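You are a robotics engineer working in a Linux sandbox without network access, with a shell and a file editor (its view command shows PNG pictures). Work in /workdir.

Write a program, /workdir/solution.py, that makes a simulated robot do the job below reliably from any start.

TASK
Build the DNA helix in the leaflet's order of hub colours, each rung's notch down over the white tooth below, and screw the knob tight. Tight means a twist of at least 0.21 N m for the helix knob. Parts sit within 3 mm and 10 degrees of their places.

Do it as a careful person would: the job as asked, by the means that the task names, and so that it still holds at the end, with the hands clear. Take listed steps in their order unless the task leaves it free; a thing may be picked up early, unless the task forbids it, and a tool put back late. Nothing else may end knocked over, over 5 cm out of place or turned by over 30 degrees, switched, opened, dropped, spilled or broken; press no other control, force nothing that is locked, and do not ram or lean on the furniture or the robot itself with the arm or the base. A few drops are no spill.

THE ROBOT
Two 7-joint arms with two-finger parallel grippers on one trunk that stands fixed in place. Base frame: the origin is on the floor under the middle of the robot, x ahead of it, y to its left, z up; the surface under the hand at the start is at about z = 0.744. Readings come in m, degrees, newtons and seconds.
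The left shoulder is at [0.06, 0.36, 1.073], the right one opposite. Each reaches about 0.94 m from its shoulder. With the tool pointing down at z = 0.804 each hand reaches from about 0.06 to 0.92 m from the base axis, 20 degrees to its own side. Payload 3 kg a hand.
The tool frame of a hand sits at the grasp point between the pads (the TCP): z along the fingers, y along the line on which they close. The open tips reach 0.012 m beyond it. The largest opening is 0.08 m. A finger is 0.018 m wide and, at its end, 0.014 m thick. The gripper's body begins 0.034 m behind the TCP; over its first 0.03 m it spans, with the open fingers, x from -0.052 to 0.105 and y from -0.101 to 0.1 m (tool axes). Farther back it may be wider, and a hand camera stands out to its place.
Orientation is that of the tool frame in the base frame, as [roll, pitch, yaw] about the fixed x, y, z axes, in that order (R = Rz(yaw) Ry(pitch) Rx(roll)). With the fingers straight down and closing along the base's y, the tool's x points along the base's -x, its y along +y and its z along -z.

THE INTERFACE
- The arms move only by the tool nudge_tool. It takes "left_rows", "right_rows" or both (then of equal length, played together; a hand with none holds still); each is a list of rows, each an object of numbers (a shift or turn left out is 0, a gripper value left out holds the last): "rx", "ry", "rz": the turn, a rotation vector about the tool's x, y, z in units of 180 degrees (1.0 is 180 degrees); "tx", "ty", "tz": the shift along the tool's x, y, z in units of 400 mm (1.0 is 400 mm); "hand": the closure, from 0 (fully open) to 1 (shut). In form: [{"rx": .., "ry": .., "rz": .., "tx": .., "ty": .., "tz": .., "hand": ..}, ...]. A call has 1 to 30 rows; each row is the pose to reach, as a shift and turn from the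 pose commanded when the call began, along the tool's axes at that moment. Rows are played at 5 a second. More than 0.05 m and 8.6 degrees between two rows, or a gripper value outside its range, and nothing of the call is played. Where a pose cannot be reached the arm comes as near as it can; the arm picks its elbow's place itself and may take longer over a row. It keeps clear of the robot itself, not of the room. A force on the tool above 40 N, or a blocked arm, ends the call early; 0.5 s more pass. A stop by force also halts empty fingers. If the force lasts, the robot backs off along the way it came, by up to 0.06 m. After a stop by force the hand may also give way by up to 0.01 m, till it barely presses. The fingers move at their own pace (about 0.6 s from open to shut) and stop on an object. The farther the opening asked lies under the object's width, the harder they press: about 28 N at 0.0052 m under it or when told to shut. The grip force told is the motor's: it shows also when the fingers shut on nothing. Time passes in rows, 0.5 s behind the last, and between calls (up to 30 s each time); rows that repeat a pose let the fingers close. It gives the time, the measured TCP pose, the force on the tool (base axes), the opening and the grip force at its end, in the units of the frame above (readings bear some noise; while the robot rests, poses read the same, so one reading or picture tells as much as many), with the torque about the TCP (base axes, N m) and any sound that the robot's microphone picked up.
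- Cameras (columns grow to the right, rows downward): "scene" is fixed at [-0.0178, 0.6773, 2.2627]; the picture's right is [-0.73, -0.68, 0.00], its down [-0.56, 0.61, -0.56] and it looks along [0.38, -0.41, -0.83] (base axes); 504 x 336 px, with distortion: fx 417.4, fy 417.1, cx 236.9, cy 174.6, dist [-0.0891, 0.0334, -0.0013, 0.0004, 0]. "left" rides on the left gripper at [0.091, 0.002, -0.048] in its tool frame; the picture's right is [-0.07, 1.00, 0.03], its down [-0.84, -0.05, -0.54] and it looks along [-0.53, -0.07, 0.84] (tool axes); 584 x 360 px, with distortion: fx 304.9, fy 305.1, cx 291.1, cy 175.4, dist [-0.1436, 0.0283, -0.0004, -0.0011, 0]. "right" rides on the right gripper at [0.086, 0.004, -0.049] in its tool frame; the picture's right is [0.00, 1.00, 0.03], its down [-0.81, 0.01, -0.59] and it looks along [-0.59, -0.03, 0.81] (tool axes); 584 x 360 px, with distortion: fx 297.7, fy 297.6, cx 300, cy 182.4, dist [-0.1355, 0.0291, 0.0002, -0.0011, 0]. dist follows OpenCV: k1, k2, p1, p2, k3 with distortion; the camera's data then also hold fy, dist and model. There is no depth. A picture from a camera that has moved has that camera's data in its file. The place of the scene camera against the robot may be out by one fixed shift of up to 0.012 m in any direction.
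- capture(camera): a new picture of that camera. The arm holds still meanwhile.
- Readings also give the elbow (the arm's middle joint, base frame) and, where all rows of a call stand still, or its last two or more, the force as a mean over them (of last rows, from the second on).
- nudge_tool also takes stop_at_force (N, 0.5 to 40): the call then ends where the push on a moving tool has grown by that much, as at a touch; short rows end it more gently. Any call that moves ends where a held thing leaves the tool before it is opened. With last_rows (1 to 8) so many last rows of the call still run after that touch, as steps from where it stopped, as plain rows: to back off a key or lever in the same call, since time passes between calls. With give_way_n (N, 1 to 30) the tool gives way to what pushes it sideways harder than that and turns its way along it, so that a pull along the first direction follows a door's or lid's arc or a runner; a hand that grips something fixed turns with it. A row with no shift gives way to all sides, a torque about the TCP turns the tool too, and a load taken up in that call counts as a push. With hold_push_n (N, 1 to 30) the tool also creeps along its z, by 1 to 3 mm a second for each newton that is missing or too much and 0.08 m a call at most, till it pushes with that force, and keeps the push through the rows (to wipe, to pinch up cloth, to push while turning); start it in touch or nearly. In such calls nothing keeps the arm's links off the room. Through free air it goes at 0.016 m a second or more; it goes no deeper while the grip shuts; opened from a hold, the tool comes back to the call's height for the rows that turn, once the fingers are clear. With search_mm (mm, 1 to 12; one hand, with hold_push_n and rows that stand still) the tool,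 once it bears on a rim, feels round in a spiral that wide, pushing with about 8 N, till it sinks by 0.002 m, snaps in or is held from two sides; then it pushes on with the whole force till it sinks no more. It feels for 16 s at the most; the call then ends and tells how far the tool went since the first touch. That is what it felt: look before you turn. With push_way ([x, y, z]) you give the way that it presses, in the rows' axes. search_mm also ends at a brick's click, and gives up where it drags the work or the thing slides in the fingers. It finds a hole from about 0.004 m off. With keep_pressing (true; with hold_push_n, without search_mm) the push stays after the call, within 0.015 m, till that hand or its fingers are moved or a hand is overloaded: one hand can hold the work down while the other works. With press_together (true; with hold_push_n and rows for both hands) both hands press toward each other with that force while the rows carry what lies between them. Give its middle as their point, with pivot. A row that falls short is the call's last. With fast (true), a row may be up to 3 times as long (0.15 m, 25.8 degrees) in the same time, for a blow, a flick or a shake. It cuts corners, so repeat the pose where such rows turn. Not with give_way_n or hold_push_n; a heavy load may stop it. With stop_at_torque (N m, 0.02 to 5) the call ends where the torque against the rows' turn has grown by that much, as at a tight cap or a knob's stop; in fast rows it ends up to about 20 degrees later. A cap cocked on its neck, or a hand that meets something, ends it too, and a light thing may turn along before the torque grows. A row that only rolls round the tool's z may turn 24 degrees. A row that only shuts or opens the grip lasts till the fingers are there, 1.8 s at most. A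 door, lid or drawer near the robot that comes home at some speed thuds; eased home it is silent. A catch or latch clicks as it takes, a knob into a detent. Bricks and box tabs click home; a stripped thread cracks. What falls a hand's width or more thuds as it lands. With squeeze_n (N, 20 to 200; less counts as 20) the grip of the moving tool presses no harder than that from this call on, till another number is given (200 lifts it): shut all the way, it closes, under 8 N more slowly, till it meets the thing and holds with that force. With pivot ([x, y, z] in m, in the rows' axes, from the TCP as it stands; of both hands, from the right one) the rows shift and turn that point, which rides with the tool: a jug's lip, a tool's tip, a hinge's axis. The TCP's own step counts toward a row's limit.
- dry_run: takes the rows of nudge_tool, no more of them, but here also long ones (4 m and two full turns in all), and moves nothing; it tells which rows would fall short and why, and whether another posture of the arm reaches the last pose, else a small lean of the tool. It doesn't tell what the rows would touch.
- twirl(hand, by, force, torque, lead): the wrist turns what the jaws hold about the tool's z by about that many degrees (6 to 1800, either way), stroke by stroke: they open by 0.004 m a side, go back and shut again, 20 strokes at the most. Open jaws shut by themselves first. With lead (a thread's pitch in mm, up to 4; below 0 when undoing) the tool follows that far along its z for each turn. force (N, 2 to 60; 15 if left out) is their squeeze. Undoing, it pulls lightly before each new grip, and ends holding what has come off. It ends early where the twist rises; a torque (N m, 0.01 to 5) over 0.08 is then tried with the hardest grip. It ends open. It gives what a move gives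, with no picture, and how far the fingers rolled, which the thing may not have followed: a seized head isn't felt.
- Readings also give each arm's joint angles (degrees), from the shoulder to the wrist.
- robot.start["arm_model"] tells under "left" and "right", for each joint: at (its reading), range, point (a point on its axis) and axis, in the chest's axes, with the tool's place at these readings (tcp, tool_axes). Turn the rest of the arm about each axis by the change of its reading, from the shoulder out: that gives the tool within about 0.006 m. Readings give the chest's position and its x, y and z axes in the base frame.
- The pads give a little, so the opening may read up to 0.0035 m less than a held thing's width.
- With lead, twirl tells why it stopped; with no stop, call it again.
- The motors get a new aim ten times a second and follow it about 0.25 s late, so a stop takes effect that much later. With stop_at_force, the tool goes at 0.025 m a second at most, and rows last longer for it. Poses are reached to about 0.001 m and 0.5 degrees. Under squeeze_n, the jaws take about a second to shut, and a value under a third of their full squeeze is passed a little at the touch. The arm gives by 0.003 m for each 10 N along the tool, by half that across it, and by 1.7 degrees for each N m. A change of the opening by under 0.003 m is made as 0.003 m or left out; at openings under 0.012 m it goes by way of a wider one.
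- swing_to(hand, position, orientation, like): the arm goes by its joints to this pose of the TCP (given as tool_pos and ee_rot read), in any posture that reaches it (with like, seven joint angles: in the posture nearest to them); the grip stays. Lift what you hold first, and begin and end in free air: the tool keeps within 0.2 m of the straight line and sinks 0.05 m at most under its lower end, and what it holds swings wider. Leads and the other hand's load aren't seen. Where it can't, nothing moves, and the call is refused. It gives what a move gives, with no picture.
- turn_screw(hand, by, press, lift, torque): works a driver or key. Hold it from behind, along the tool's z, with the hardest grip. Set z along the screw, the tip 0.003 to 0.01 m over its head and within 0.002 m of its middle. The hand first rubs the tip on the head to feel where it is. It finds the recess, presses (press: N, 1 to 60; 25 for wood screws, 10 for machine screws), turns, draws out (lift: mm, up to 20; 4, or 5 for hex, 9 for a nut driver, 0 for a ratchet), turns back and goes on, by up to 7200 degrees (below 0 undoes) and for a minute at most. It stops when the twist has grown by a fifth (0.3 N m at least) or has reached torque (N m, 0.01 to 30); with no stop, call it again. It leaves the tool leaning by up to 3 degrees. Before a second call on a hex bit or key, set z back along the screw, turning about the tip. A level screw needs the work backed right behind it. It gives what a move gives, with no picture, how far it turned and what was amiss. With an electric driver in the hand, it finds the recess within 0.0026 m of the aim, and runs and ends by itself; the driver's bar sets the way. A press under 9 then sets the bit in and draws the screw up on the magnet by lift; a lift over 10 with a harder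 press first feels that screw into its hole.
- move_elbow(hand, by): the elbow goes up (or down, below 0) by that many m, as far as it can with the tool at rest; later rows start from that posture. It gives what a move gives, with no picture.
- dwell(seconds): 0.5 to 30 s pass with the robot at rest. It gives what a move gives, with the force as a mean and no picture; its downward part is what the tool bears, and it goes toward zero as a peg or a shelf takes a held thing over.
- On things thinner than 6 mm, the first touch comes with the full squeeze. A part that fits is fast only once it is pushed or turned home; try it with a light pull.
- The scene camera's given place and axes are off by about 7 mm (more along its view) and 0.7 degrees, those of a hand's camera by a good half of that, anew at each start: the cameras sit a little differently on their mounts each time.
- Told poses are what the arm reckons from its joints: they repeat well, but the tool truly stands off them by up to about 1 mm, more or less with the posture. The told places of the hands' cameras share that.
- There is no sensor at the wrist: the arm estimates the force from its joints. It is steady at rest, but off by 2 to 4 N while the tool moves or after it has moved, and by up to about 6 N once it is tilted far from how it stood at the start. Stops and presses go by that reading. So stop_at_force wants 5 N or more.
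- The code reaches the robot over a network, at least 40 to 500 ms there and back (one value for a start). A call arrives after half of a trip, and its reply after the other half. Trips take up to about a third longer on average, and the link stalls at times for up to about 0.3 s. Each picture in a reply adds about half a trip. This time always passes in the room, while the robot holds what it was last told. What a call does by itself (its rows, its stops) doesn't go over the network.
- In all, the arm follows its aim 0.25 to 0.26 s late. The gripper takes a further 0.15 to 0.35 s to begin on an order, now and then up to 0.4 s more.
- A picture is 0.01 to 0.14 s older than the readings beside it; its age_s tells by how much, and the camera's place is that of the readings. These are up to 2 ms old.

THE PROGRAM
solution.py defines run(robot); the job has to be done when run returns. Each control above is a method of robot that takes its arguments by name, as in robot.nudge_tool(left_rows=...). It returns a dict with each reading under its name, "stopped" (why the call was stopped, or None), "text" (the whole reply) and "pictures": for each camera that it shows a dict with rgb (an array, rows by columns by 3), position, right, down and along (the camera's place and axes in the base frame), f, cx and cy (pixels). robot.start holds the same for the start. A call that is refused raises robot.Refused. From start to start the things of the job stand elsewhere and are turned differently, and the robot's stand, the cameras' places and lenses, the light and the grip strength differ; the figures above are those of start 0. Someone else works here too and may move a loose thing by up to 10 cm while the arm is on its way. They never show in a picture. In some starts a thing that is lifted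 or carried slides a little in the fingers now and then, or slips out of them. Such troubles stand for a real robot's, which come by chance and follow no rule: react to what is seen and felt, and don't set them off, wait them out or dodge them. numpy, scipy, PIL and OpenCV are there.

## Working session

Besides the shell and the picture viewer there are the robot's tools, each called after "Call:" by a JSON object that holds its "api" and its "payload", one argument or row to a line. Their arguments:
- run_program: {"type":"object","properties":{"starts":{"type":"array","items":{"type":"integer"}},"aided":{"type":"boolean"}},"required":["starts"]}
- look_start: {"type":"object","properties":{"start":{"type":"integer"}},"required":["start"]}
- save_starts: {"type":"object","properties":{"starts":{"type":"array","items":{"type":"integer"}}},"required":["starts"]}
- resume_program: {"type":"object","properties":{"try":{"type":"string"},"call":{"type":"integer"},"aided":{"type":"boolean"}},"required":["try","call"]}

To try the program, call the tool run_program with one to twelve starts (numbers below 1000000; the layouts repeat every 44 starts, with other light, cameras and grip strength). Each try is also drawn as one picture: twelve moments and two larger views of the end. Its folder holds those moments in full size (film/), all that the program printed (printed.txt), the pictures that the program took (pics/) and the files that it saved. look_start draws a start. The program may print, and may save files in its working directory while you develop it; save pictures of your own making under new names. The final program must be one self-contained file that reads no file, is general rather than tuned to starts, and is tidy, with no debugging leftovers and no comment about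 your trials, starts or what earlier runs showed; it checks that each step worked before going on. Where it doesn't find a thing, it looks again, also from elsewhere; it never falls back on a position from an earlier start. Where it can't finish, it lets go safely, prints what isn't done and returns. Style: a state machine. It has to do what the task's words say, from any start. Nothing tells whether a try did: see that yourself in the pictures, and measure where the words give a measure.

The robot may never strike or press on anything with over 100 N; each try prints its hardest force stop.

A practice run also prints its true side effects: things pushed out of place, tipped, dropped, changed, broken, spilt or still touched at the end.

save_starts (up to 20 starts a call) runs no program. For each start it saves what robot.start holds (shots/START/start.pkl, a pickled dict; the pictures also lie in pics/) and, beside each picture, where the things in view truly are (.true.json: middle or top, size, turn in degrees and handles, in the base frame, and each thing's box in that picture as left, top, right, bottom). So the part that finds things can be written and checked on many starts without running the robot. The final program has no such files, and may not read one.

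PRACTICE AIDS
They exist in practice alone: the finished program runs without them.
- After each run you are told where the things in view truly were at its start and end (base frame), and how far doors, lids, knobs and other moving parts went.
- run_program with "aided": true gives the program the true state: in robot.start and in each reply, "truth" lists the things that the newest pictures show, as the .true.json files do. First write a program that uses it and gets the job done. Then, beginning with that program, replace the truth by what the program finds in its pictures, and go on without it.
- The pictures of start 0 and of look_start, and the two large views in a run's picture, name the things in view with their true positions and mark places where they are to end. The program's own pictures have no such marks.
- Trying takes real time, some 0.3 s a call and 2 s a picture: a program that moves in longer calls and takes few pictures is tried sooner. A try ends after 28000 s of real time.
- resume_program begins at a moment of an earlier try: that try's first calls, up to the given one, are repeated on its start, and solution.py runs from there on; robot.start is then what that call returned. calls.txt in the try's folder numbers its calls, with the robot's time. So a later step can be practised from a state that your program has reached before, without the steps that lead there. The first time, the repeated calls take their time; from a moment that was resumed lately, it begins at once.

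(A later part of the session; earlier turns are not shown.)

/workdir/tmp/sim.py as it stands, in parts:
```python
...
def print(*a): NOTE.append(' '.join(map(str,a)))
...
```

View /workdir/runs/061_start8280/film.png

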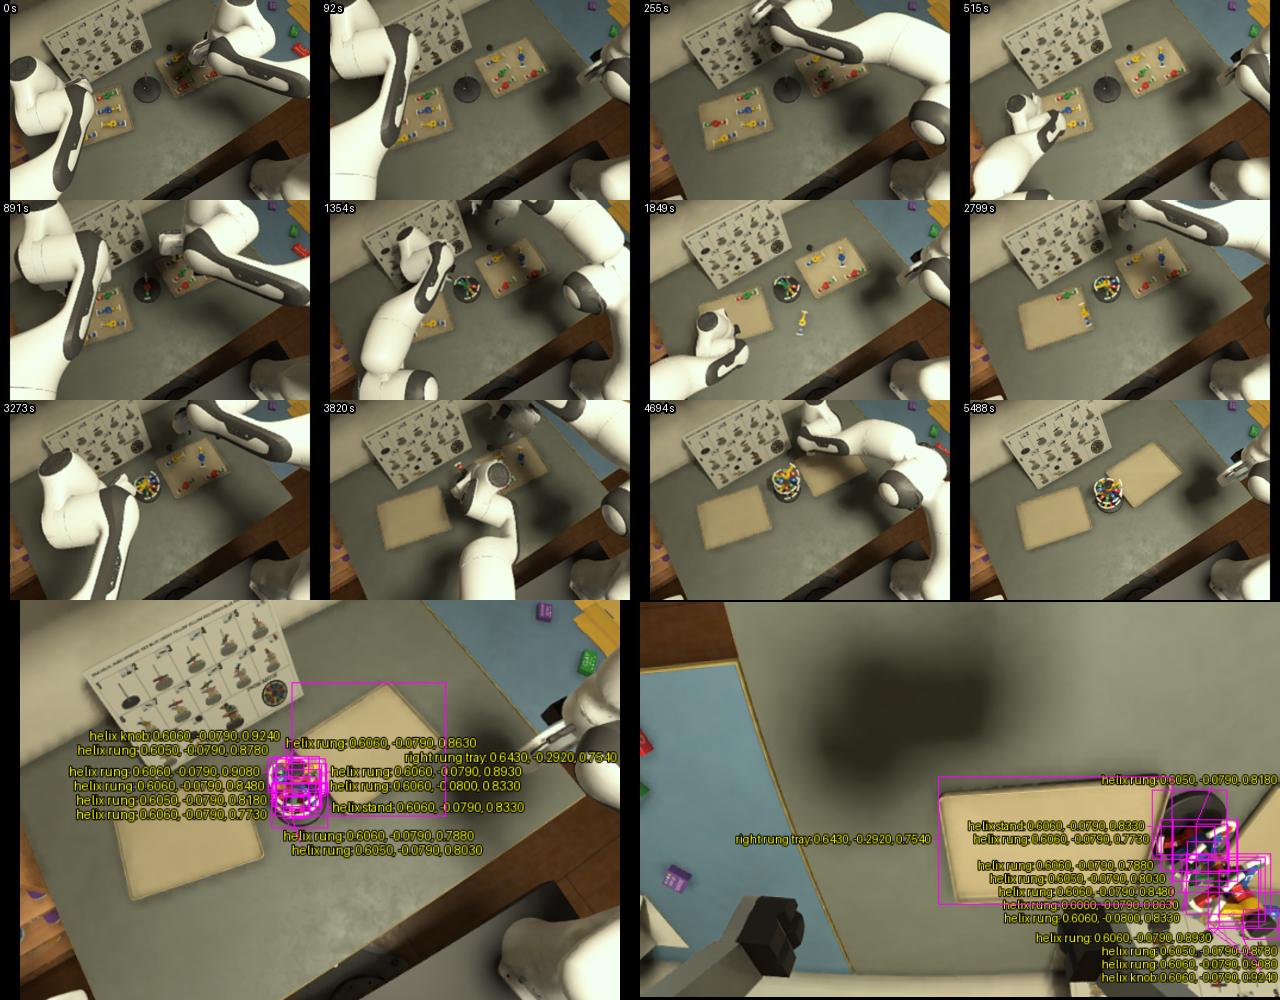

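View /workdir/tmp/firstlast.png

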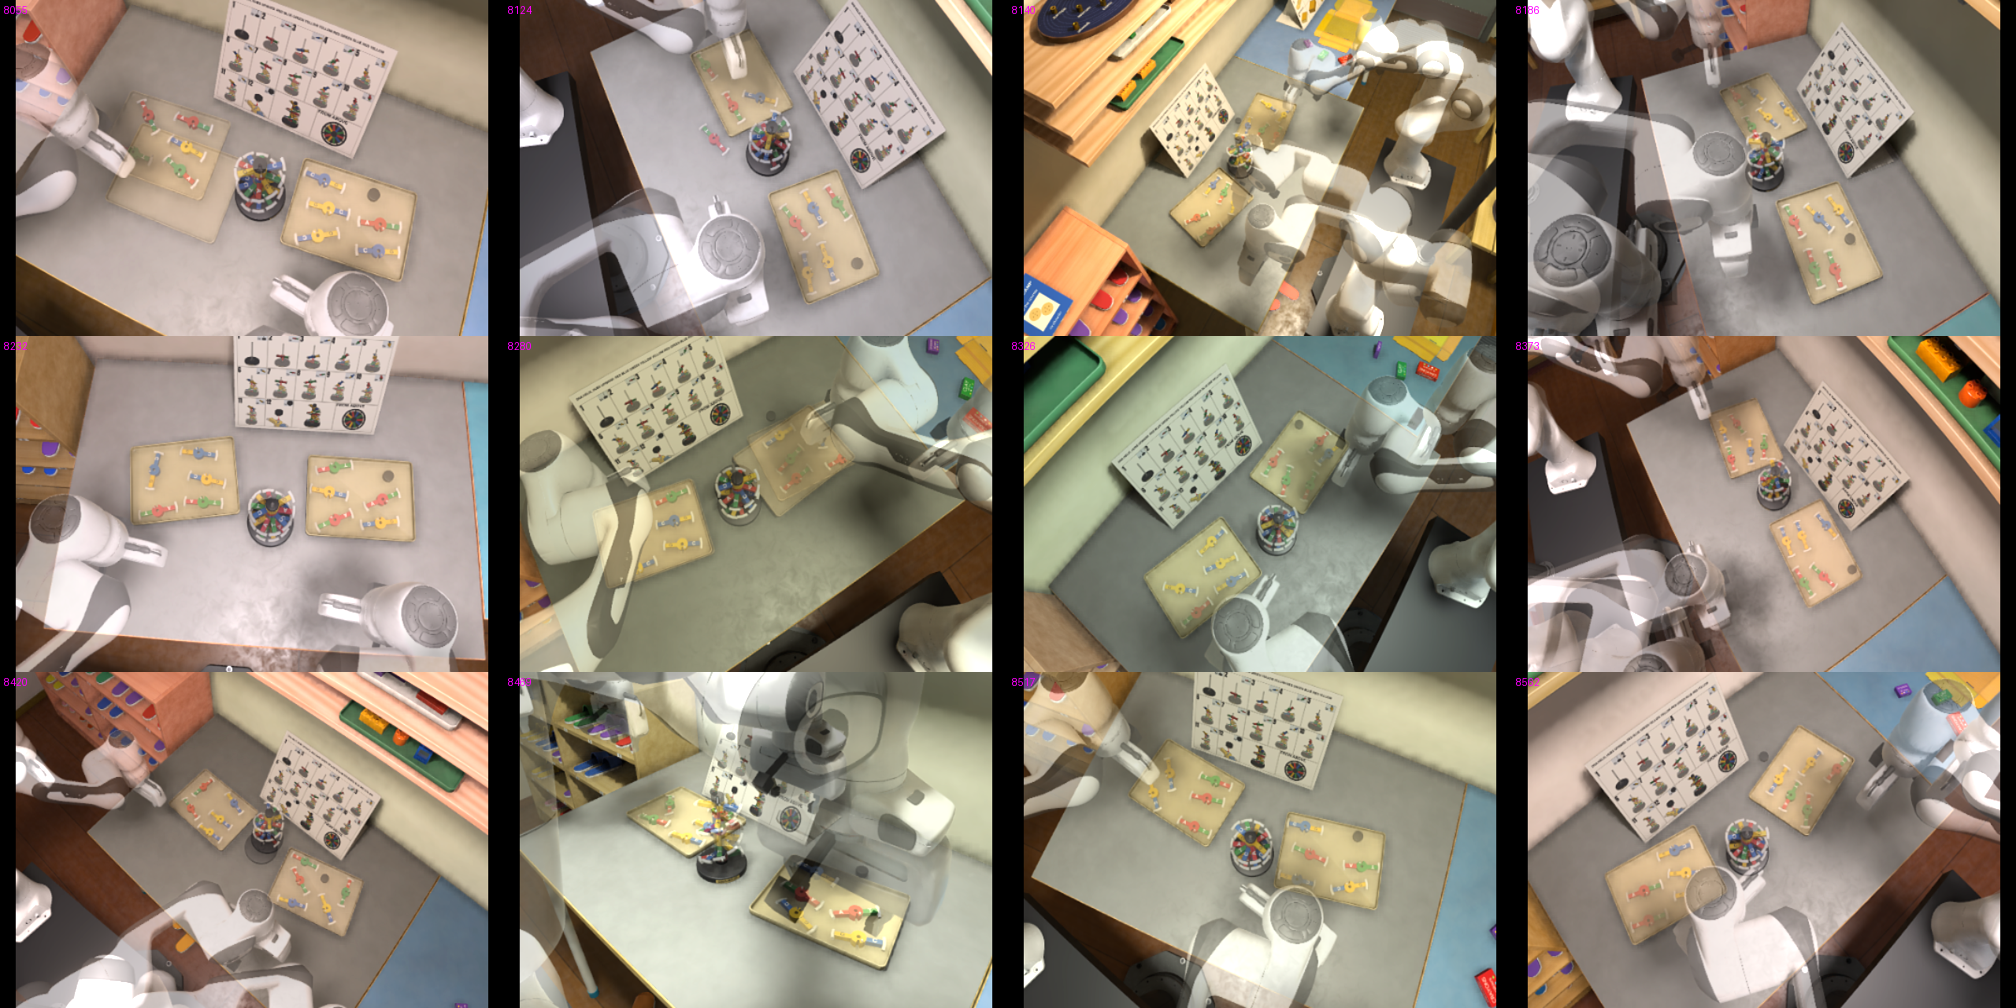

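View /workdir/tmp/ends.png

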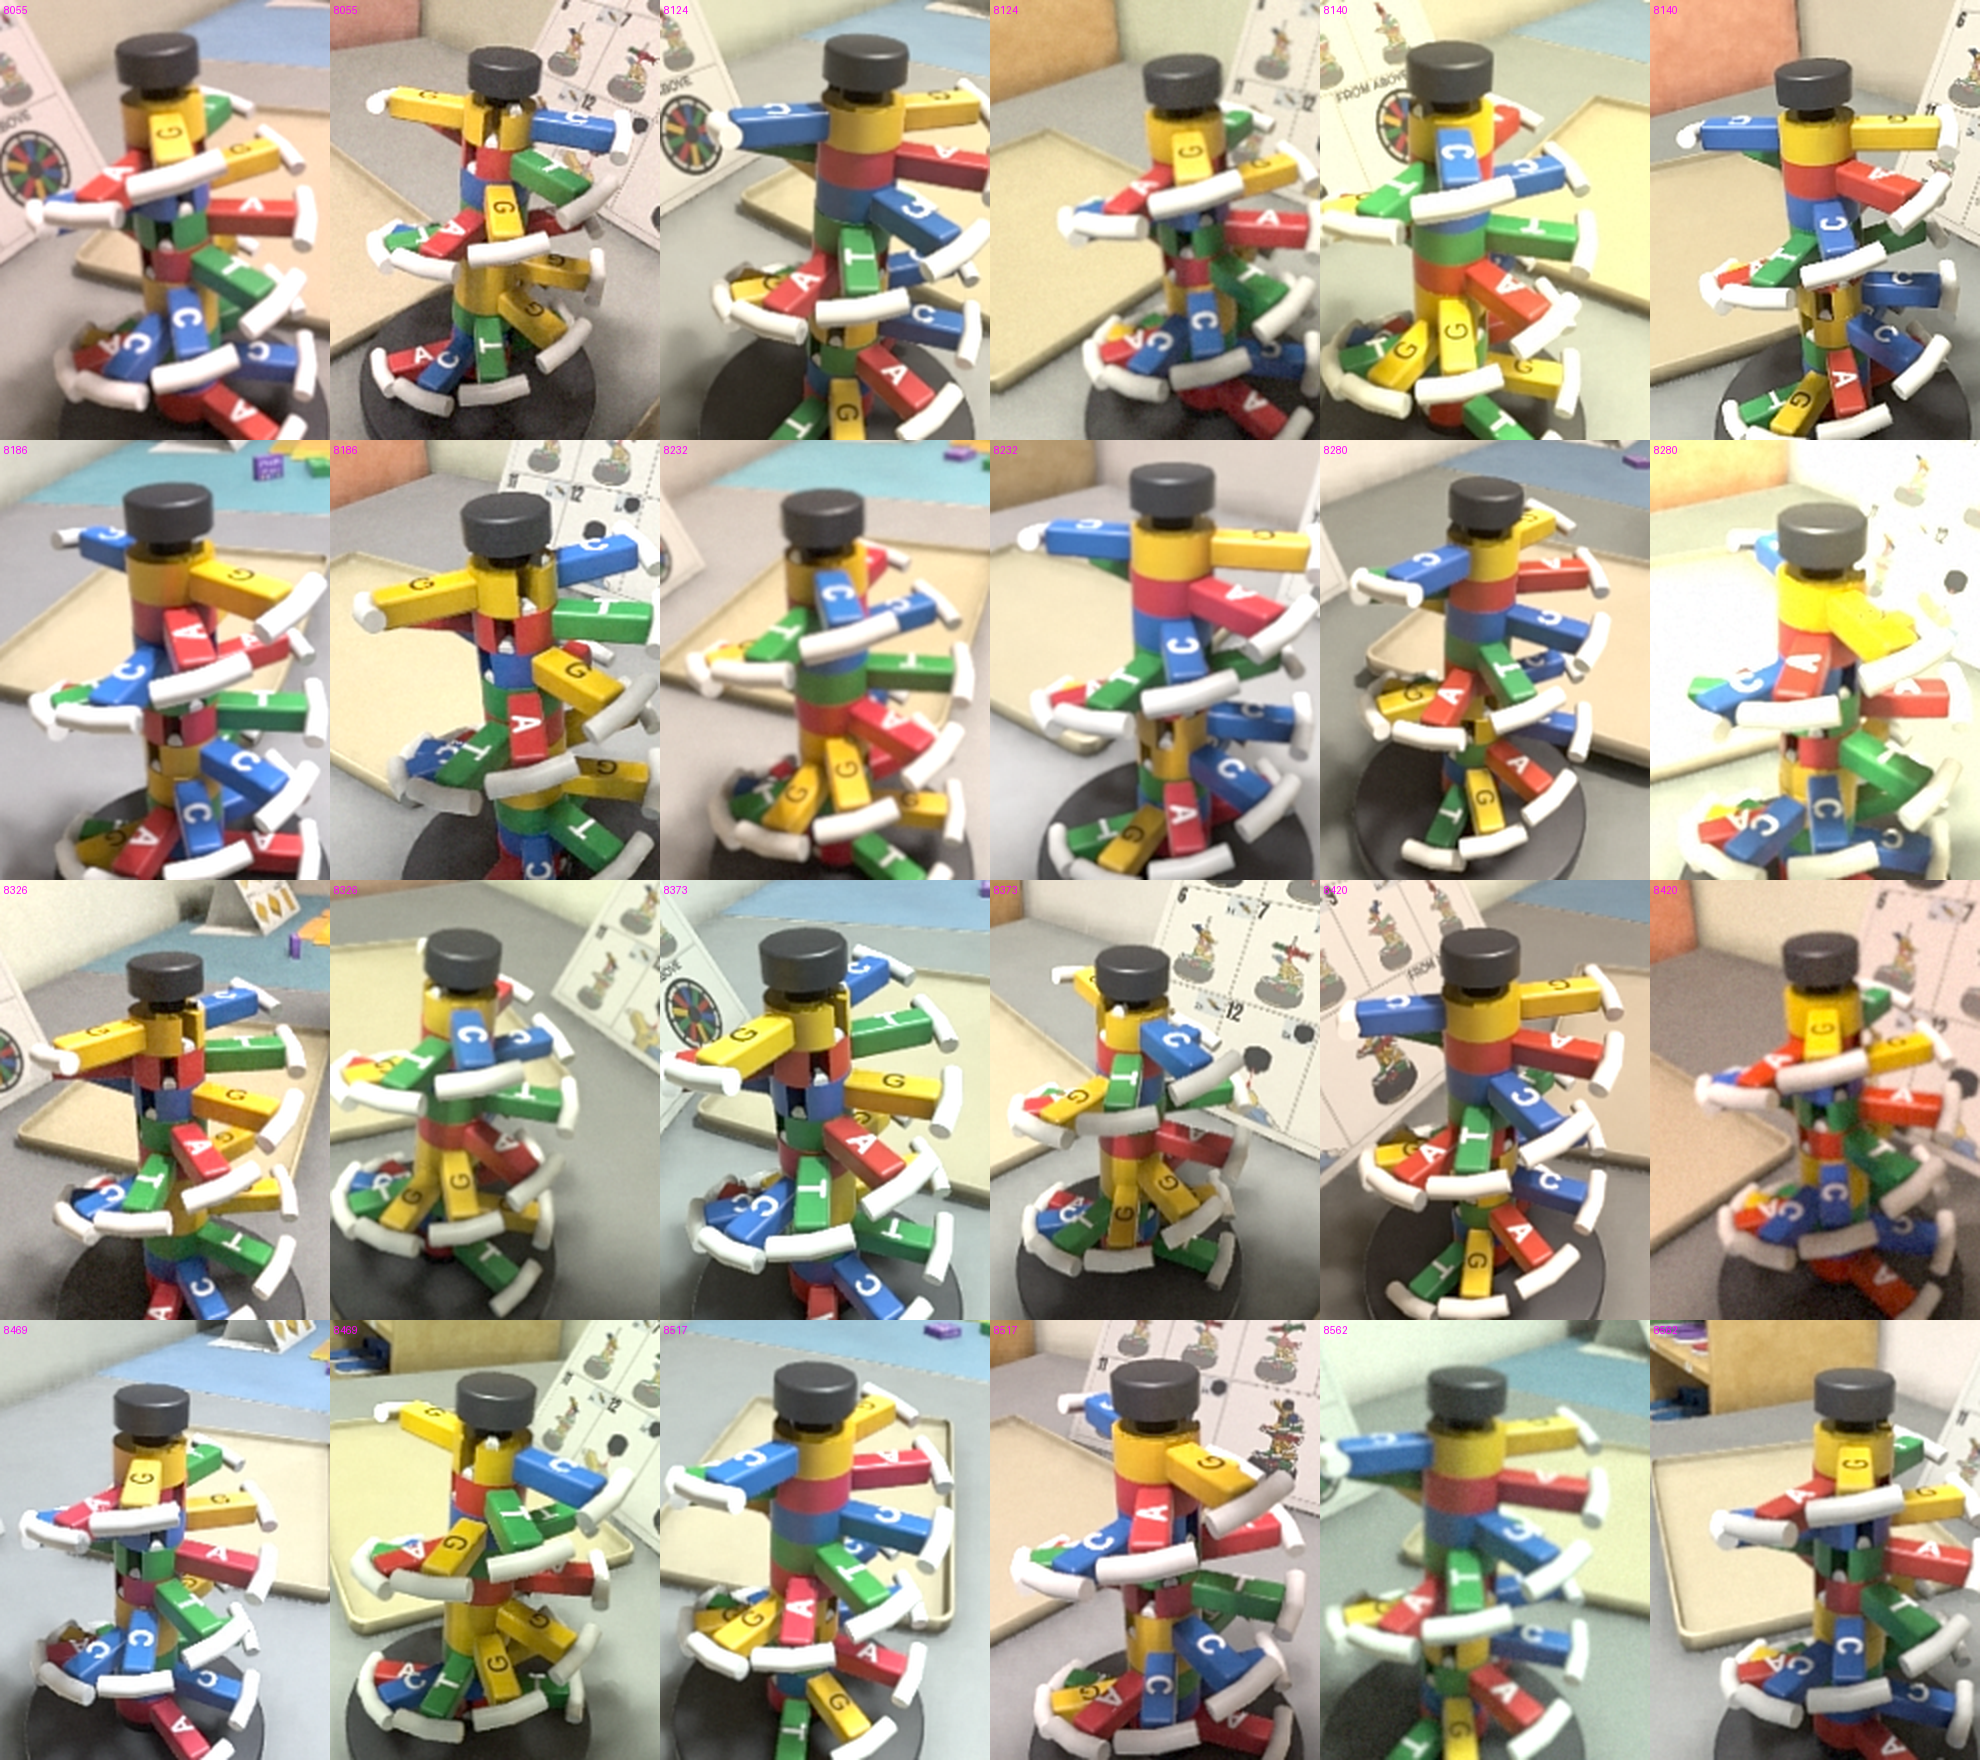

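```bash
cd /workdir; md5sum solution.py tmp/solution_v16.py; wc -l solution.py; ls runs | tail -15
```

```text
066c24c6b44e7fbd65176d5a093c60b4  solution.py
066c24c6b44e7fbd65176d5a093c60b4  tmp/solution_v16.py
2486 solution.py
058_start7860
059_start7860
060_start7860
061_start8055
061_start8124
061_start8140
061_start8186
061_start8232
061_start8280
061_start8326
061_start8373
061_start8420
061_start8469
061_start8517
061_start8562
```

```bash
cd /workdir; ls runs/061_start8055 runs/061_start8055/film; head -c 3000 runs/061_start8055/printed.txt; echo; ls runs/061_start8055/pics | grep scene | head -50; cat tmp/firstlast.py
```

```text
runs/061_start8055:
calls.txt
film
film.png
pics
printed.txt
solution.py

runs/061_start8055/film:
00_0s.png
01_51s.png
02_113s.png
03_195s.png
04_312s.png
05_480s.png
06_775s.png
07_962s.png
08_1185s.png
09_1459s.png
10_1796s.png
11_2196s.png
The leaflet's order: red, blue, green, yellow, yellow, red, green, blue, red, yellow
FETCH: the right arm was stopped: stopped in row 5 (right hand): the held thing left the tool; the commanded pose is now the measured one
ALIGN: the red rung has slid in the fingers
FETCH: the blue rung could not be gripped where it lay
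The helix is built, and the knob took a twist of 0.42 N m.

000_scene.json
000_scene.png
import sys,glob,numpy as np
from PIL import Image, ImageDraw
ds=sorted(glob.glob(f'runs/{sys.argv[1]}_start*'))
W,H=504,336;n=4
m=Image.new('RGB',(W*n,H*((len(ds)+n-1)//n)))
for i,d in enumerate(ds):
    fs=sorted(glob.glob(d+'/film/*.png'))
    a,b=(np.asarray(Image.open(f).convert('RGB').resize((W,H))).astype(float) for f in (fs[0],fs[-1]))
    im=Image.fromarray(((a+b)/2*1.2).clip(0,255).astype('uint8'))
    ImageDraw.Draw(im).text((4,4),d.split('start')[1],fill=(255,0,255))
    m.paste(im,((i%n)*W,(i//n)*H))
m.save('tmp/firstlast.png')
```

```bash
cd /workdir; grep -n "open(\|pickle\|np.load\|imread\|imwrite\|truth\|DEBUG\|TODO" solution.py | head; grep -n -i "start [0-9]\|trial\|earlier run" solution.py | head; python3 -m py_compile solution.py && echo ok; sed -n 1,40p solution.py; tail -n 120 solution.py
```

```text
ok
"""Builds the DNA helix in the leaflet's order and screws the knob tight.

Each rung is fetched from its tray and laid on the bare table, taken again by one bar with
the hand leaning away from the hub (so that the hand passes the rod), lined up over the rod
while the other hand's camera watches, and led all the way down on to the tooth below.
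The knob is set on the same way, spun down, and tightened by the wrist's torque reading.
The state machine is the class Job at the end of the file.
Lengths are in metres, angles in degrees, and places in the base frame unless told otherwise.
"""
from collections import Counter, deque, namedtuple
from contextlib import suppress
from dataclasses import dataclass, field, replace
from enum import Enum, auto
from functools import cached_property, lru_cache
from heapq import heappop, heappush
from itertools import count, islice, product

import cv2
import numpy as np
from scipy.ndimage import gaussian_filter1d, maximum_filter1d
from scipy.optimize import least_squares
from scipy.spatial.transform import Rotation

# ---------------------------------------------------------------------------- the kit
# A rung's own frame: origin under the hub, the bar of the hub's colour along -x, the notch
# along -y. The stand's frame is that of the lowest rung, at the height of the table.
RUNG_COUNT = 10
TWIST, NOTCH = 36.0, -90.0
HUB_RADIUS, HUB_HEIGHT, HOLE_RADIUS = 0.016, 0.015, 0.0045
BAR_ROOT, BAR_END, BAR_HALF, BAR_LOW, BAR_HIGH = 0.0155, 0.049, 0.0056, 0.002, 0.0116
RUNG_HALF, CAP_ORBIT, CAP_HALF = 0.058, 0.053, 0.0165
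TOOTH_ORBIT, TOOTH_HEIGHT = 0.012, 0.004
BASE_RADIUS, BASE_HEIGHT, COLLAR_TOP = 0.0648, 0.0145, 0.026
ROD_RADIUS, ROD_TOP, THREAD_LENGTH, PITCH = 0.004, 0.191, 0.016, 0.00125
KNOB_RADIUS, KNOB_HEIGHT, STEM_RADIUS, STEM_HEIGHT = 0.016, 0.021, 0.007, 0.007
HEAD_RADIUS, HEAD_MIDDLE, KNOB_LOBE, FALLEN_LEAN = 0.0146, 0.014, 45.0, 44.0
TRAY_HALF, TRAY_FLOOR, TRAY_RIM, TRAY_WALL = (0.155, 0.1125), 0.004, 0.016, 0.003
SHEET_WIDTH, SHEET_LEAN = 0.42, 28.0
HEADER_HEIGHT, HEADER_END, LETTER_SIZE = 0.2545, 0.18, 0.00784
PARTNER = {"red": "green", "green": "red", "blue": "yellow", "yellow": "blue"}
        pose = SCREWING_GRIP.on(goal).shifted(UP * (max(self.knob_gap, 0.0) + OVER_TOOTH))
        pose = replace(pose, yaw=pose.yaw - arm.twist(pose) + turn)
        self.park(self.other(arm))
        arm.spread(SCREWING_GRIP.opening)
        self.travel(arm, pose.shifted(UP * ABOVE), within=0.001)
        there = arm.feel_to(pose) and abs(arm.spread(0.0) - SCREWING_GRIP.width) < 0.0035
        arm.spread(SCREWING_GRIP.opening)
        if not there:
            raise Trouble("the fingers do not get round the knob")
        return arm, pose

    def run_down(self):
        """Spins the knob down to just short of its seat, with a light squeeze."""
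        arm, pose = self.take_knob(0.0)
        left, last_joint = 360.0 * self.knob_gap / PITCH - 60.0, arm.reading("joint angles")[-1]
        while left > 45.0:
            if arm.call("twirl", hand=arm.side, by=min(left, 1440.0), lead=1000 * PITCH, force=8):
                break
            left -= max(arm.readings["fingers rolled"], 360.0)
        # The hand may end half a turn on, and only the last joint tells which way round.
        wound = arm.sign * (arm.reading("joint angles")[-1] - last_joint)
        arm.aim = Pose.of(arm.tool(), pose.yaw + wound)
        arm.spread(SCREWING_GRIP.opening)
        arm.move(arm.aim.shifted(UP * ABOVE), pose.shifted(UP * ABOVE))
        self.patience -= 5
        return State.CHECK_KNOB

    def tighten(self):
        """One stroke with the full grip, pressing the stand on to the table. The twist is the
        wrist's torque over what it reads with open fingers, as a mean over four small turns.
        Slipping fingers twist hard only as they climb a lobe, so each stroke begins elsewhere."""
        arm, pose = self.take_knob(60.0 - 20.0 * len(self.twists) % KNOB_LOBE)

        def stroke(**options):
            for _ in range(24):
                arm.play([replace(arm.aim, yaw=arm.aim.yaw - 5.0)] * 3, **options)
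                yield arm.reading("torque")[2]

        idle = np.mean(list(stroke()))
        arm.move(pose, within=0.001)
        arm.spread(0.0)
        arm.play([arm.aim] * 8, hold_push_n=10.0)
        torques, twist = [], 0.0
        for torque in stroke(hold_push_n=10.0):
            torques.append(torque - idle)
            twist = max(twist, sum(torques[-4:]) / 4)
            slid_down = pose.p[2] - arm.tool().p[2] > 0.0045
            if twist >= SURELY_TIGHT or slid_down:
                break
        self.twists.append(twist)
        arm.spread(SCREWING_GRIP.opening)
        arm.resume()
        self.let_go(arm, OPEN)
        self.patience -= 3
        return State.CHECK_KNOB

    def sight_knob(self, arm):
        """Where this hand's camera sees the knob on the rod, with the height counted from the
        top rung; None if it does not see the knob there."""
        goal, rung = self.place_of(RUNG_COUNT), self.place_of(RUNG_COUNT - 1)
        shots = [self.look(arm, goal.p, (0.22, 0.26, 0.3), turn, (35.0, 27.0, 20.0))
                 for turn in (-25.0, 25.0)]
        views = [arm.develop(shot) for shot in shots if shot]
        fits = [fit_outline(views, KNOB_PARTS, placed(goal.p + UP * lift),
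                            (0.002, 0.002, 0.003, 0, 0, 0))
                for lift in (-0.002, 0.001, 0.004, 0.008, 0.012)]
        fit = max(fits, key=lambda fit: fit.support)
        if fit.support < 0.5:
            return None
        top = fit_outline(views, parts_of(rung), rung.frame, (0.001, 0.001, 0.003, 0, 0, 8.0),
                          moved(KNOB_PARTS, fit.frame), LONG_REACHES)
        seat = (top.frame if top.support > 0.4 else rung).p[2] + HUB_HEIGHT
        return fit.frame.p - UP * seat

    def check_knob(self):
        """Sees how far the knob stands over the top rung, and what it still needs. Weak fingers
        slip before it is surely tight; then it has to prove tight in two strokes out of three."""
        self.room.rod_taken = True
        sightings = [seen for seen in map(self.sight_knob, self.arms) if seen is not None]
        if not sightings:
            return self.not_on_rod(self.place_of(RUNG_COUNT))
        *self.room.stand.p[:2], self.knob_gap = np.mean(sightings, axis=0).tolist()
        if self.came_from is State.THREAD:
            self.patience = PATIENCE
        if self.knob_gap > NEARLY_DOWN:
            return State.RUN_DOWN
        twist = max(self.twists[-3:], default=0.0)
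        if twist < SURELY_TIGHT and sum(stroke >= TIGHT for stroke in self.twists[-3:]) < 2:
            return State.TIGHTEN
        for arm in self.arms:
            self.park(arm)
        print(f"The helix is built, and the knob took a twist of {twist:.2f} N m.")
        return State.DONE

    # ---- when something has gone wrong
    def recover(self):
        self.wary = True
        self.empty_hands()
        for arm in self.arms:
            self.park(arm)
        return State.SURVEY

    def give_up(self):
        """A load that cannot be brought to a free place is let straight down till it rests."""
        print(f"Not done: {len(self.room.stack)} of the {RUNG_COUNT} rungs are set,",
              "and the knob is not tight.")
        try:
            self.empty_hands()
        except Trouble:
            for arm in self.arms:
                if arm.held:
                    arm.feel_to(arm.aim.at_height(self.room.table), force=6.0)
                    self.let_go(arm, arm.grip.opening)
        for arm in self.arms:
            self.park(arm)
        return State.DONE


def run(robot):
    Job(robot).run()
```

```bash
cd /workdir; python3 - <<'E'
from PIL import Image, ImageDraw
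import glob
fs=sorted(glob.glob('runs/061_start8055/film/*.png'))
ims=[Image.open(f).convert('RGB') for f in fs]
print(ims[0].size)
W,H=504,336
m=Image.new('RGB',(W*4,H*3))
for i,(f,im) in enumerate(zip(fs,ims)):
    im=im.resize((W,H)); ImageDraw.Draw(im).text((4,4),f.split('/')[-1],fill=(255,0,255))
    m.paste(im,((i%4)*W,(i//4)*H))
m.save('tmp/f8055.png')
E
cat runs/061_start8055/pics/000_scene.json; ls runs/061_start8055/pics | wc -l; cat tmp/win.py; sed -n 1,5p runs/061_start8055/calls.txt | cut -c1-300
```

```text
(640, 400)
{"position": [0.4531, -0.1181, 1.7463], "right": [0.5158, -0.8567, 0.0], "down": [-0.7883, -0.4746, -0.3915], "along": [0.3354, 0.2019, -0.9202], "f": 434.3, "cx": 260.7, "cy": 161.6, "fy": 434.9, "dist": [-0.1475, 0.0282, -0.0018, 0.0, 0], "model": "radial", "age_s": 0.068}372
import sys,glob,json
from PIL import Image, ImageDraw
d,t0,t1,out=sys.argv[1],float(sys.argv[2]),float(sys.argv[3]),sys.argv[4]
caps=[l.split() for l in open(d+'/calls.txt') if 'capture' in l]
fs=sorted([f for f in glob.glob(d+'/pics/*.png') if not f.split('/')[-1].startswith('000')],key=lambda f:int(f.split('/')[-1].split('_')[0]))
print(len(caps),len(fs))
sel=[(c,f) for c,f in zip(caps,fs) if t0<=float(c[1])<=t1]
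W,H=467,288;n=4
m=Image.new('RGB',(W*n,H*((len(sel)+n-1)//n)))
for i,(c,f) in enumerate(sel):
    im=Image.open(f).convert('RGB').rotate(180).resize((W,H))
    j=json.load(open(f[:-4]+'.json'))
    ImageDraw.Draw(im).text((4,4),f"call {c[0]} {c[1]}s {f.split('/')[-1]}",fill=(255,0,255))
    print(c[0],c[1],f.split('/')[-1],j['position'],j['along'])
    m.paste(im,((i%n)*W,(i//n)*H))
m.save(out)
1 0.1 s capture
2 0.5 s capture
3 2.6 s nudge_tool
4 3.5 s nudge_tool
5 3.8 s capture
```

View /workdir/tmp/f8055.png

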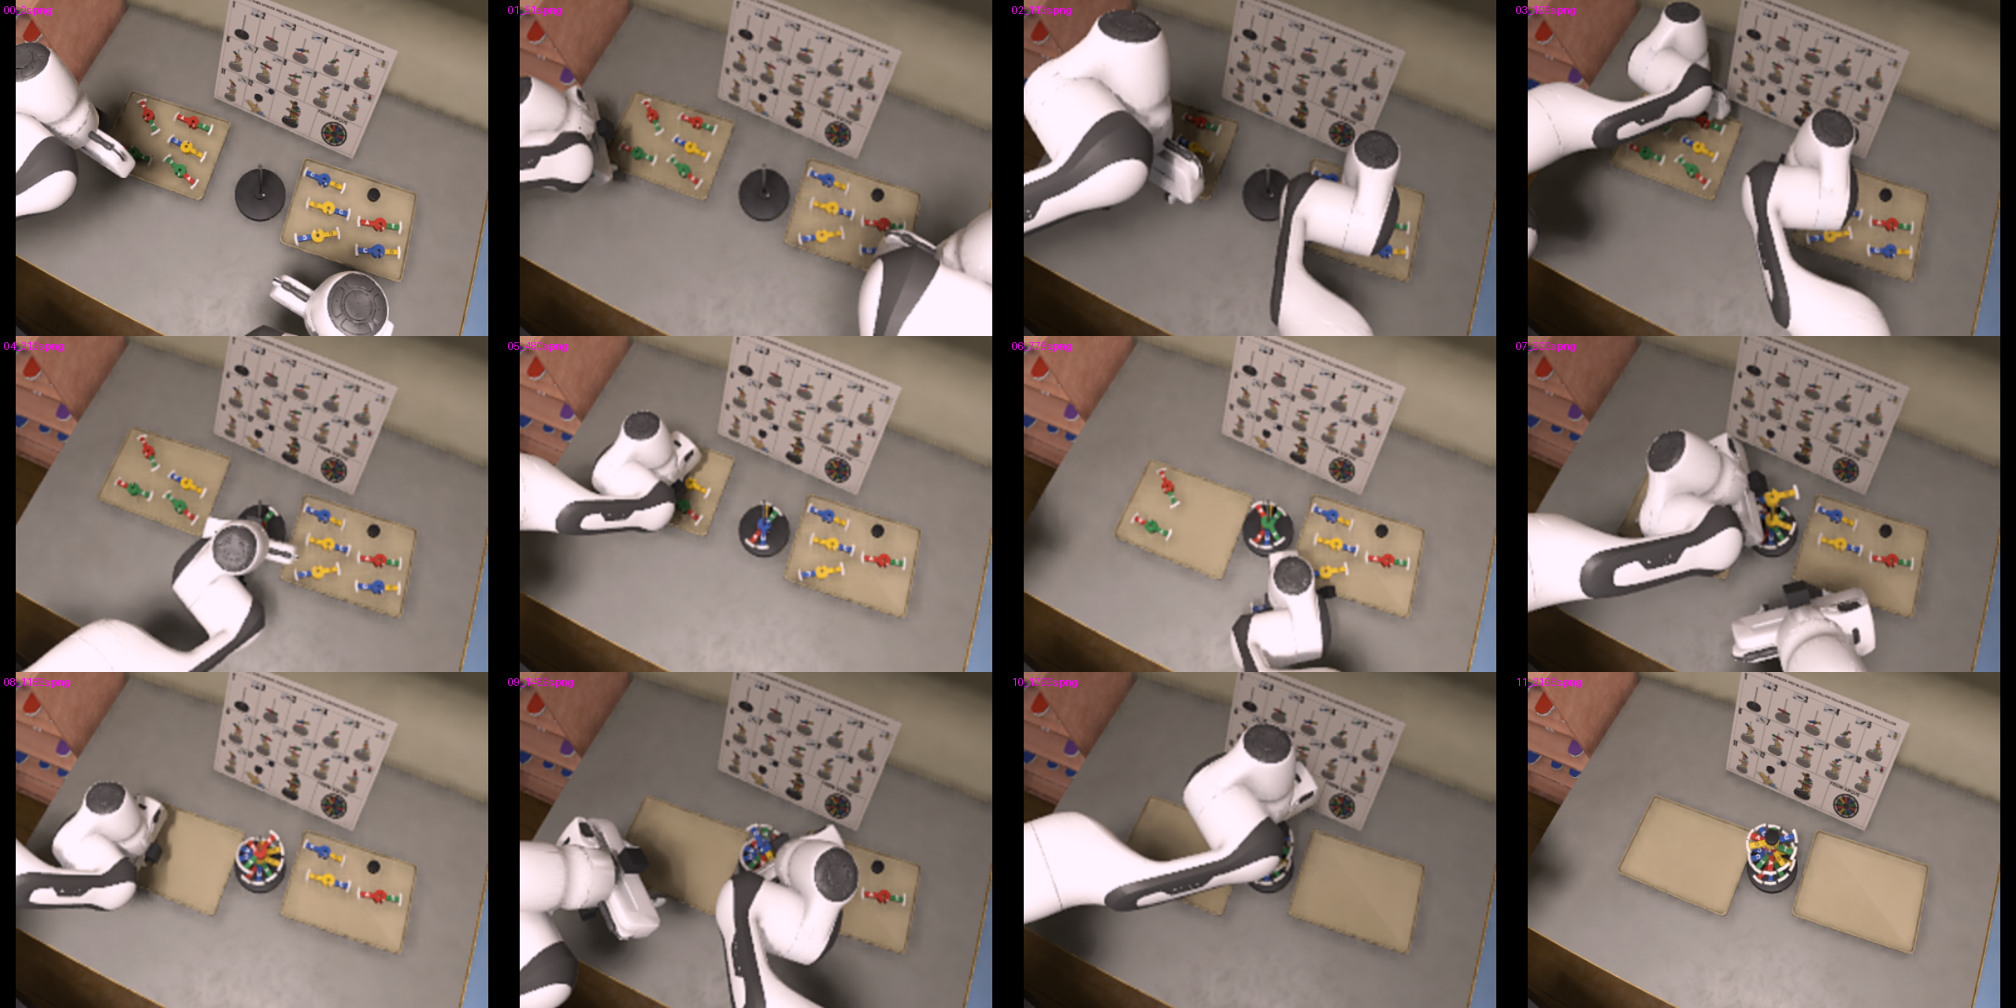

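```bash
cd /workdir; python3 tmp/win.py runs/061_start8055 465 600 tmp/w.png; python3 tmp/win.py runs/061_start8055 600 760 tmp/w2.png; python3 - <<'E'
from PIL import Image
a=Image.open('runs/061_start8055/film/04_312s.png').convert('RGB').crop((110,90,350,310)).resize((960,880),Image.LANCZOS)
b=Image.open('runs/061_start8055/film/11_2196s.png').convert('RGB').crop((110,90,350,310)).resize((960,880),Image.LANCZOS)
m=Image.new('RGB',(1920,880));m.paste(a,(0,0));m.paste(b,(960,0));m.save('tmp/c8055.png')
E
```

```text
183 183
273 472.6 312_left.png [0.6012, 0.2798, 0.9262] [0.489, -0.0963, -0.8669]
278 480.6 318_left.png [0.7148, 0.3776, 0.8617] [-0.1297, -0.6015, -0.7882]
296 510.9 337_left.png [0.5003, 0.1137, 0.9215] [0.4248, -0.2665, -0.8651]
301 516.6 342_left.png [0.4632, 0.0826, 0.8575] [0.6095, -0.0996, -0.7866]
316 546.4 358_right.png [0.4724, -0.0952, 0.9241] [0.4228, 0.2123, -0.881]
323 555.8 365_right.png [0.4456, 0.0334, 0.8074] [0.6333, -0.6299, -0.4495]
335 578.0 378_left.png [0.4469, 0.2183, 1.0629] [0.8213, -0.4558, -0.3431]
337 579.4 380_right.png [0.6825, -0.0709, 0.9566] [0.456, 0.7712, -0.4442]
341 586.2 384_left.png [0.447, 0.2181, 1.0628] [0.8212, -0.4559, -0.3431]
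183 183
353 607.6 397_right.png [0.6668, -0.1011, 0.8802] [0.456, 0.7712, -0.444]
358 617.0 402_left.png [0.6608, 0.2973, 0.9239] [0.4973, -0.0783, -0.864]
364 628.5 409_left.png [0.7538, 0.3387, 0.8605] [-0.0016, -0.6182, -0.786]
381 659.9 426_left.png [0.5004, 0.1138, 0.9204] [0.4248, -0.2675, -0.8648]
384 664.2 430_left.png [0.5954, 0.2331, 0.8501] [-0.0899, -0.8641, -0.4952]
387 668.3 433_left.png [0.4525, 0.1407, 0.8784] [0.6577, -0.3964, -0.6405]
391 674.5 437_left.png [0.44, -0.0297, 0.8513] [0.7155, 0.4864, -0.5015]
412 718.4 459_left.png [0.494, 0.1734, 1.1921] [0.3452, -0.0191, -0.9383]
415 721.3 462_left.png [0.5572, 0.1735, 1.173] [0.5758, -0.0191, -0.8174]
420 727.2 467_right.png [0.487, -0.3021, 1.1905] [0.3126, -0.0427, -0.949]
423 730.1 470_right.png [0.5507, -0.3012, 1.1685] [0.5477, -0.0423, -0.8356]
428 743.3 476_right.png [0.5195, -0.0846, 0.9223] [0.4321, 0.201, -0.8791]
432 749.3 480_right.png [0.6035, -0.2144, 0.8553] [-0.0298, 0.8502, -0.5256]
435 753.4 483_right.png [0.4709, -0.1124, 0.883] [0.6681, 0.334, -0.6649]
439 759.2 487_right.png [0.4695, 0.0518, 0.8557] [0.6709, -0.5231, -0.5257]
```

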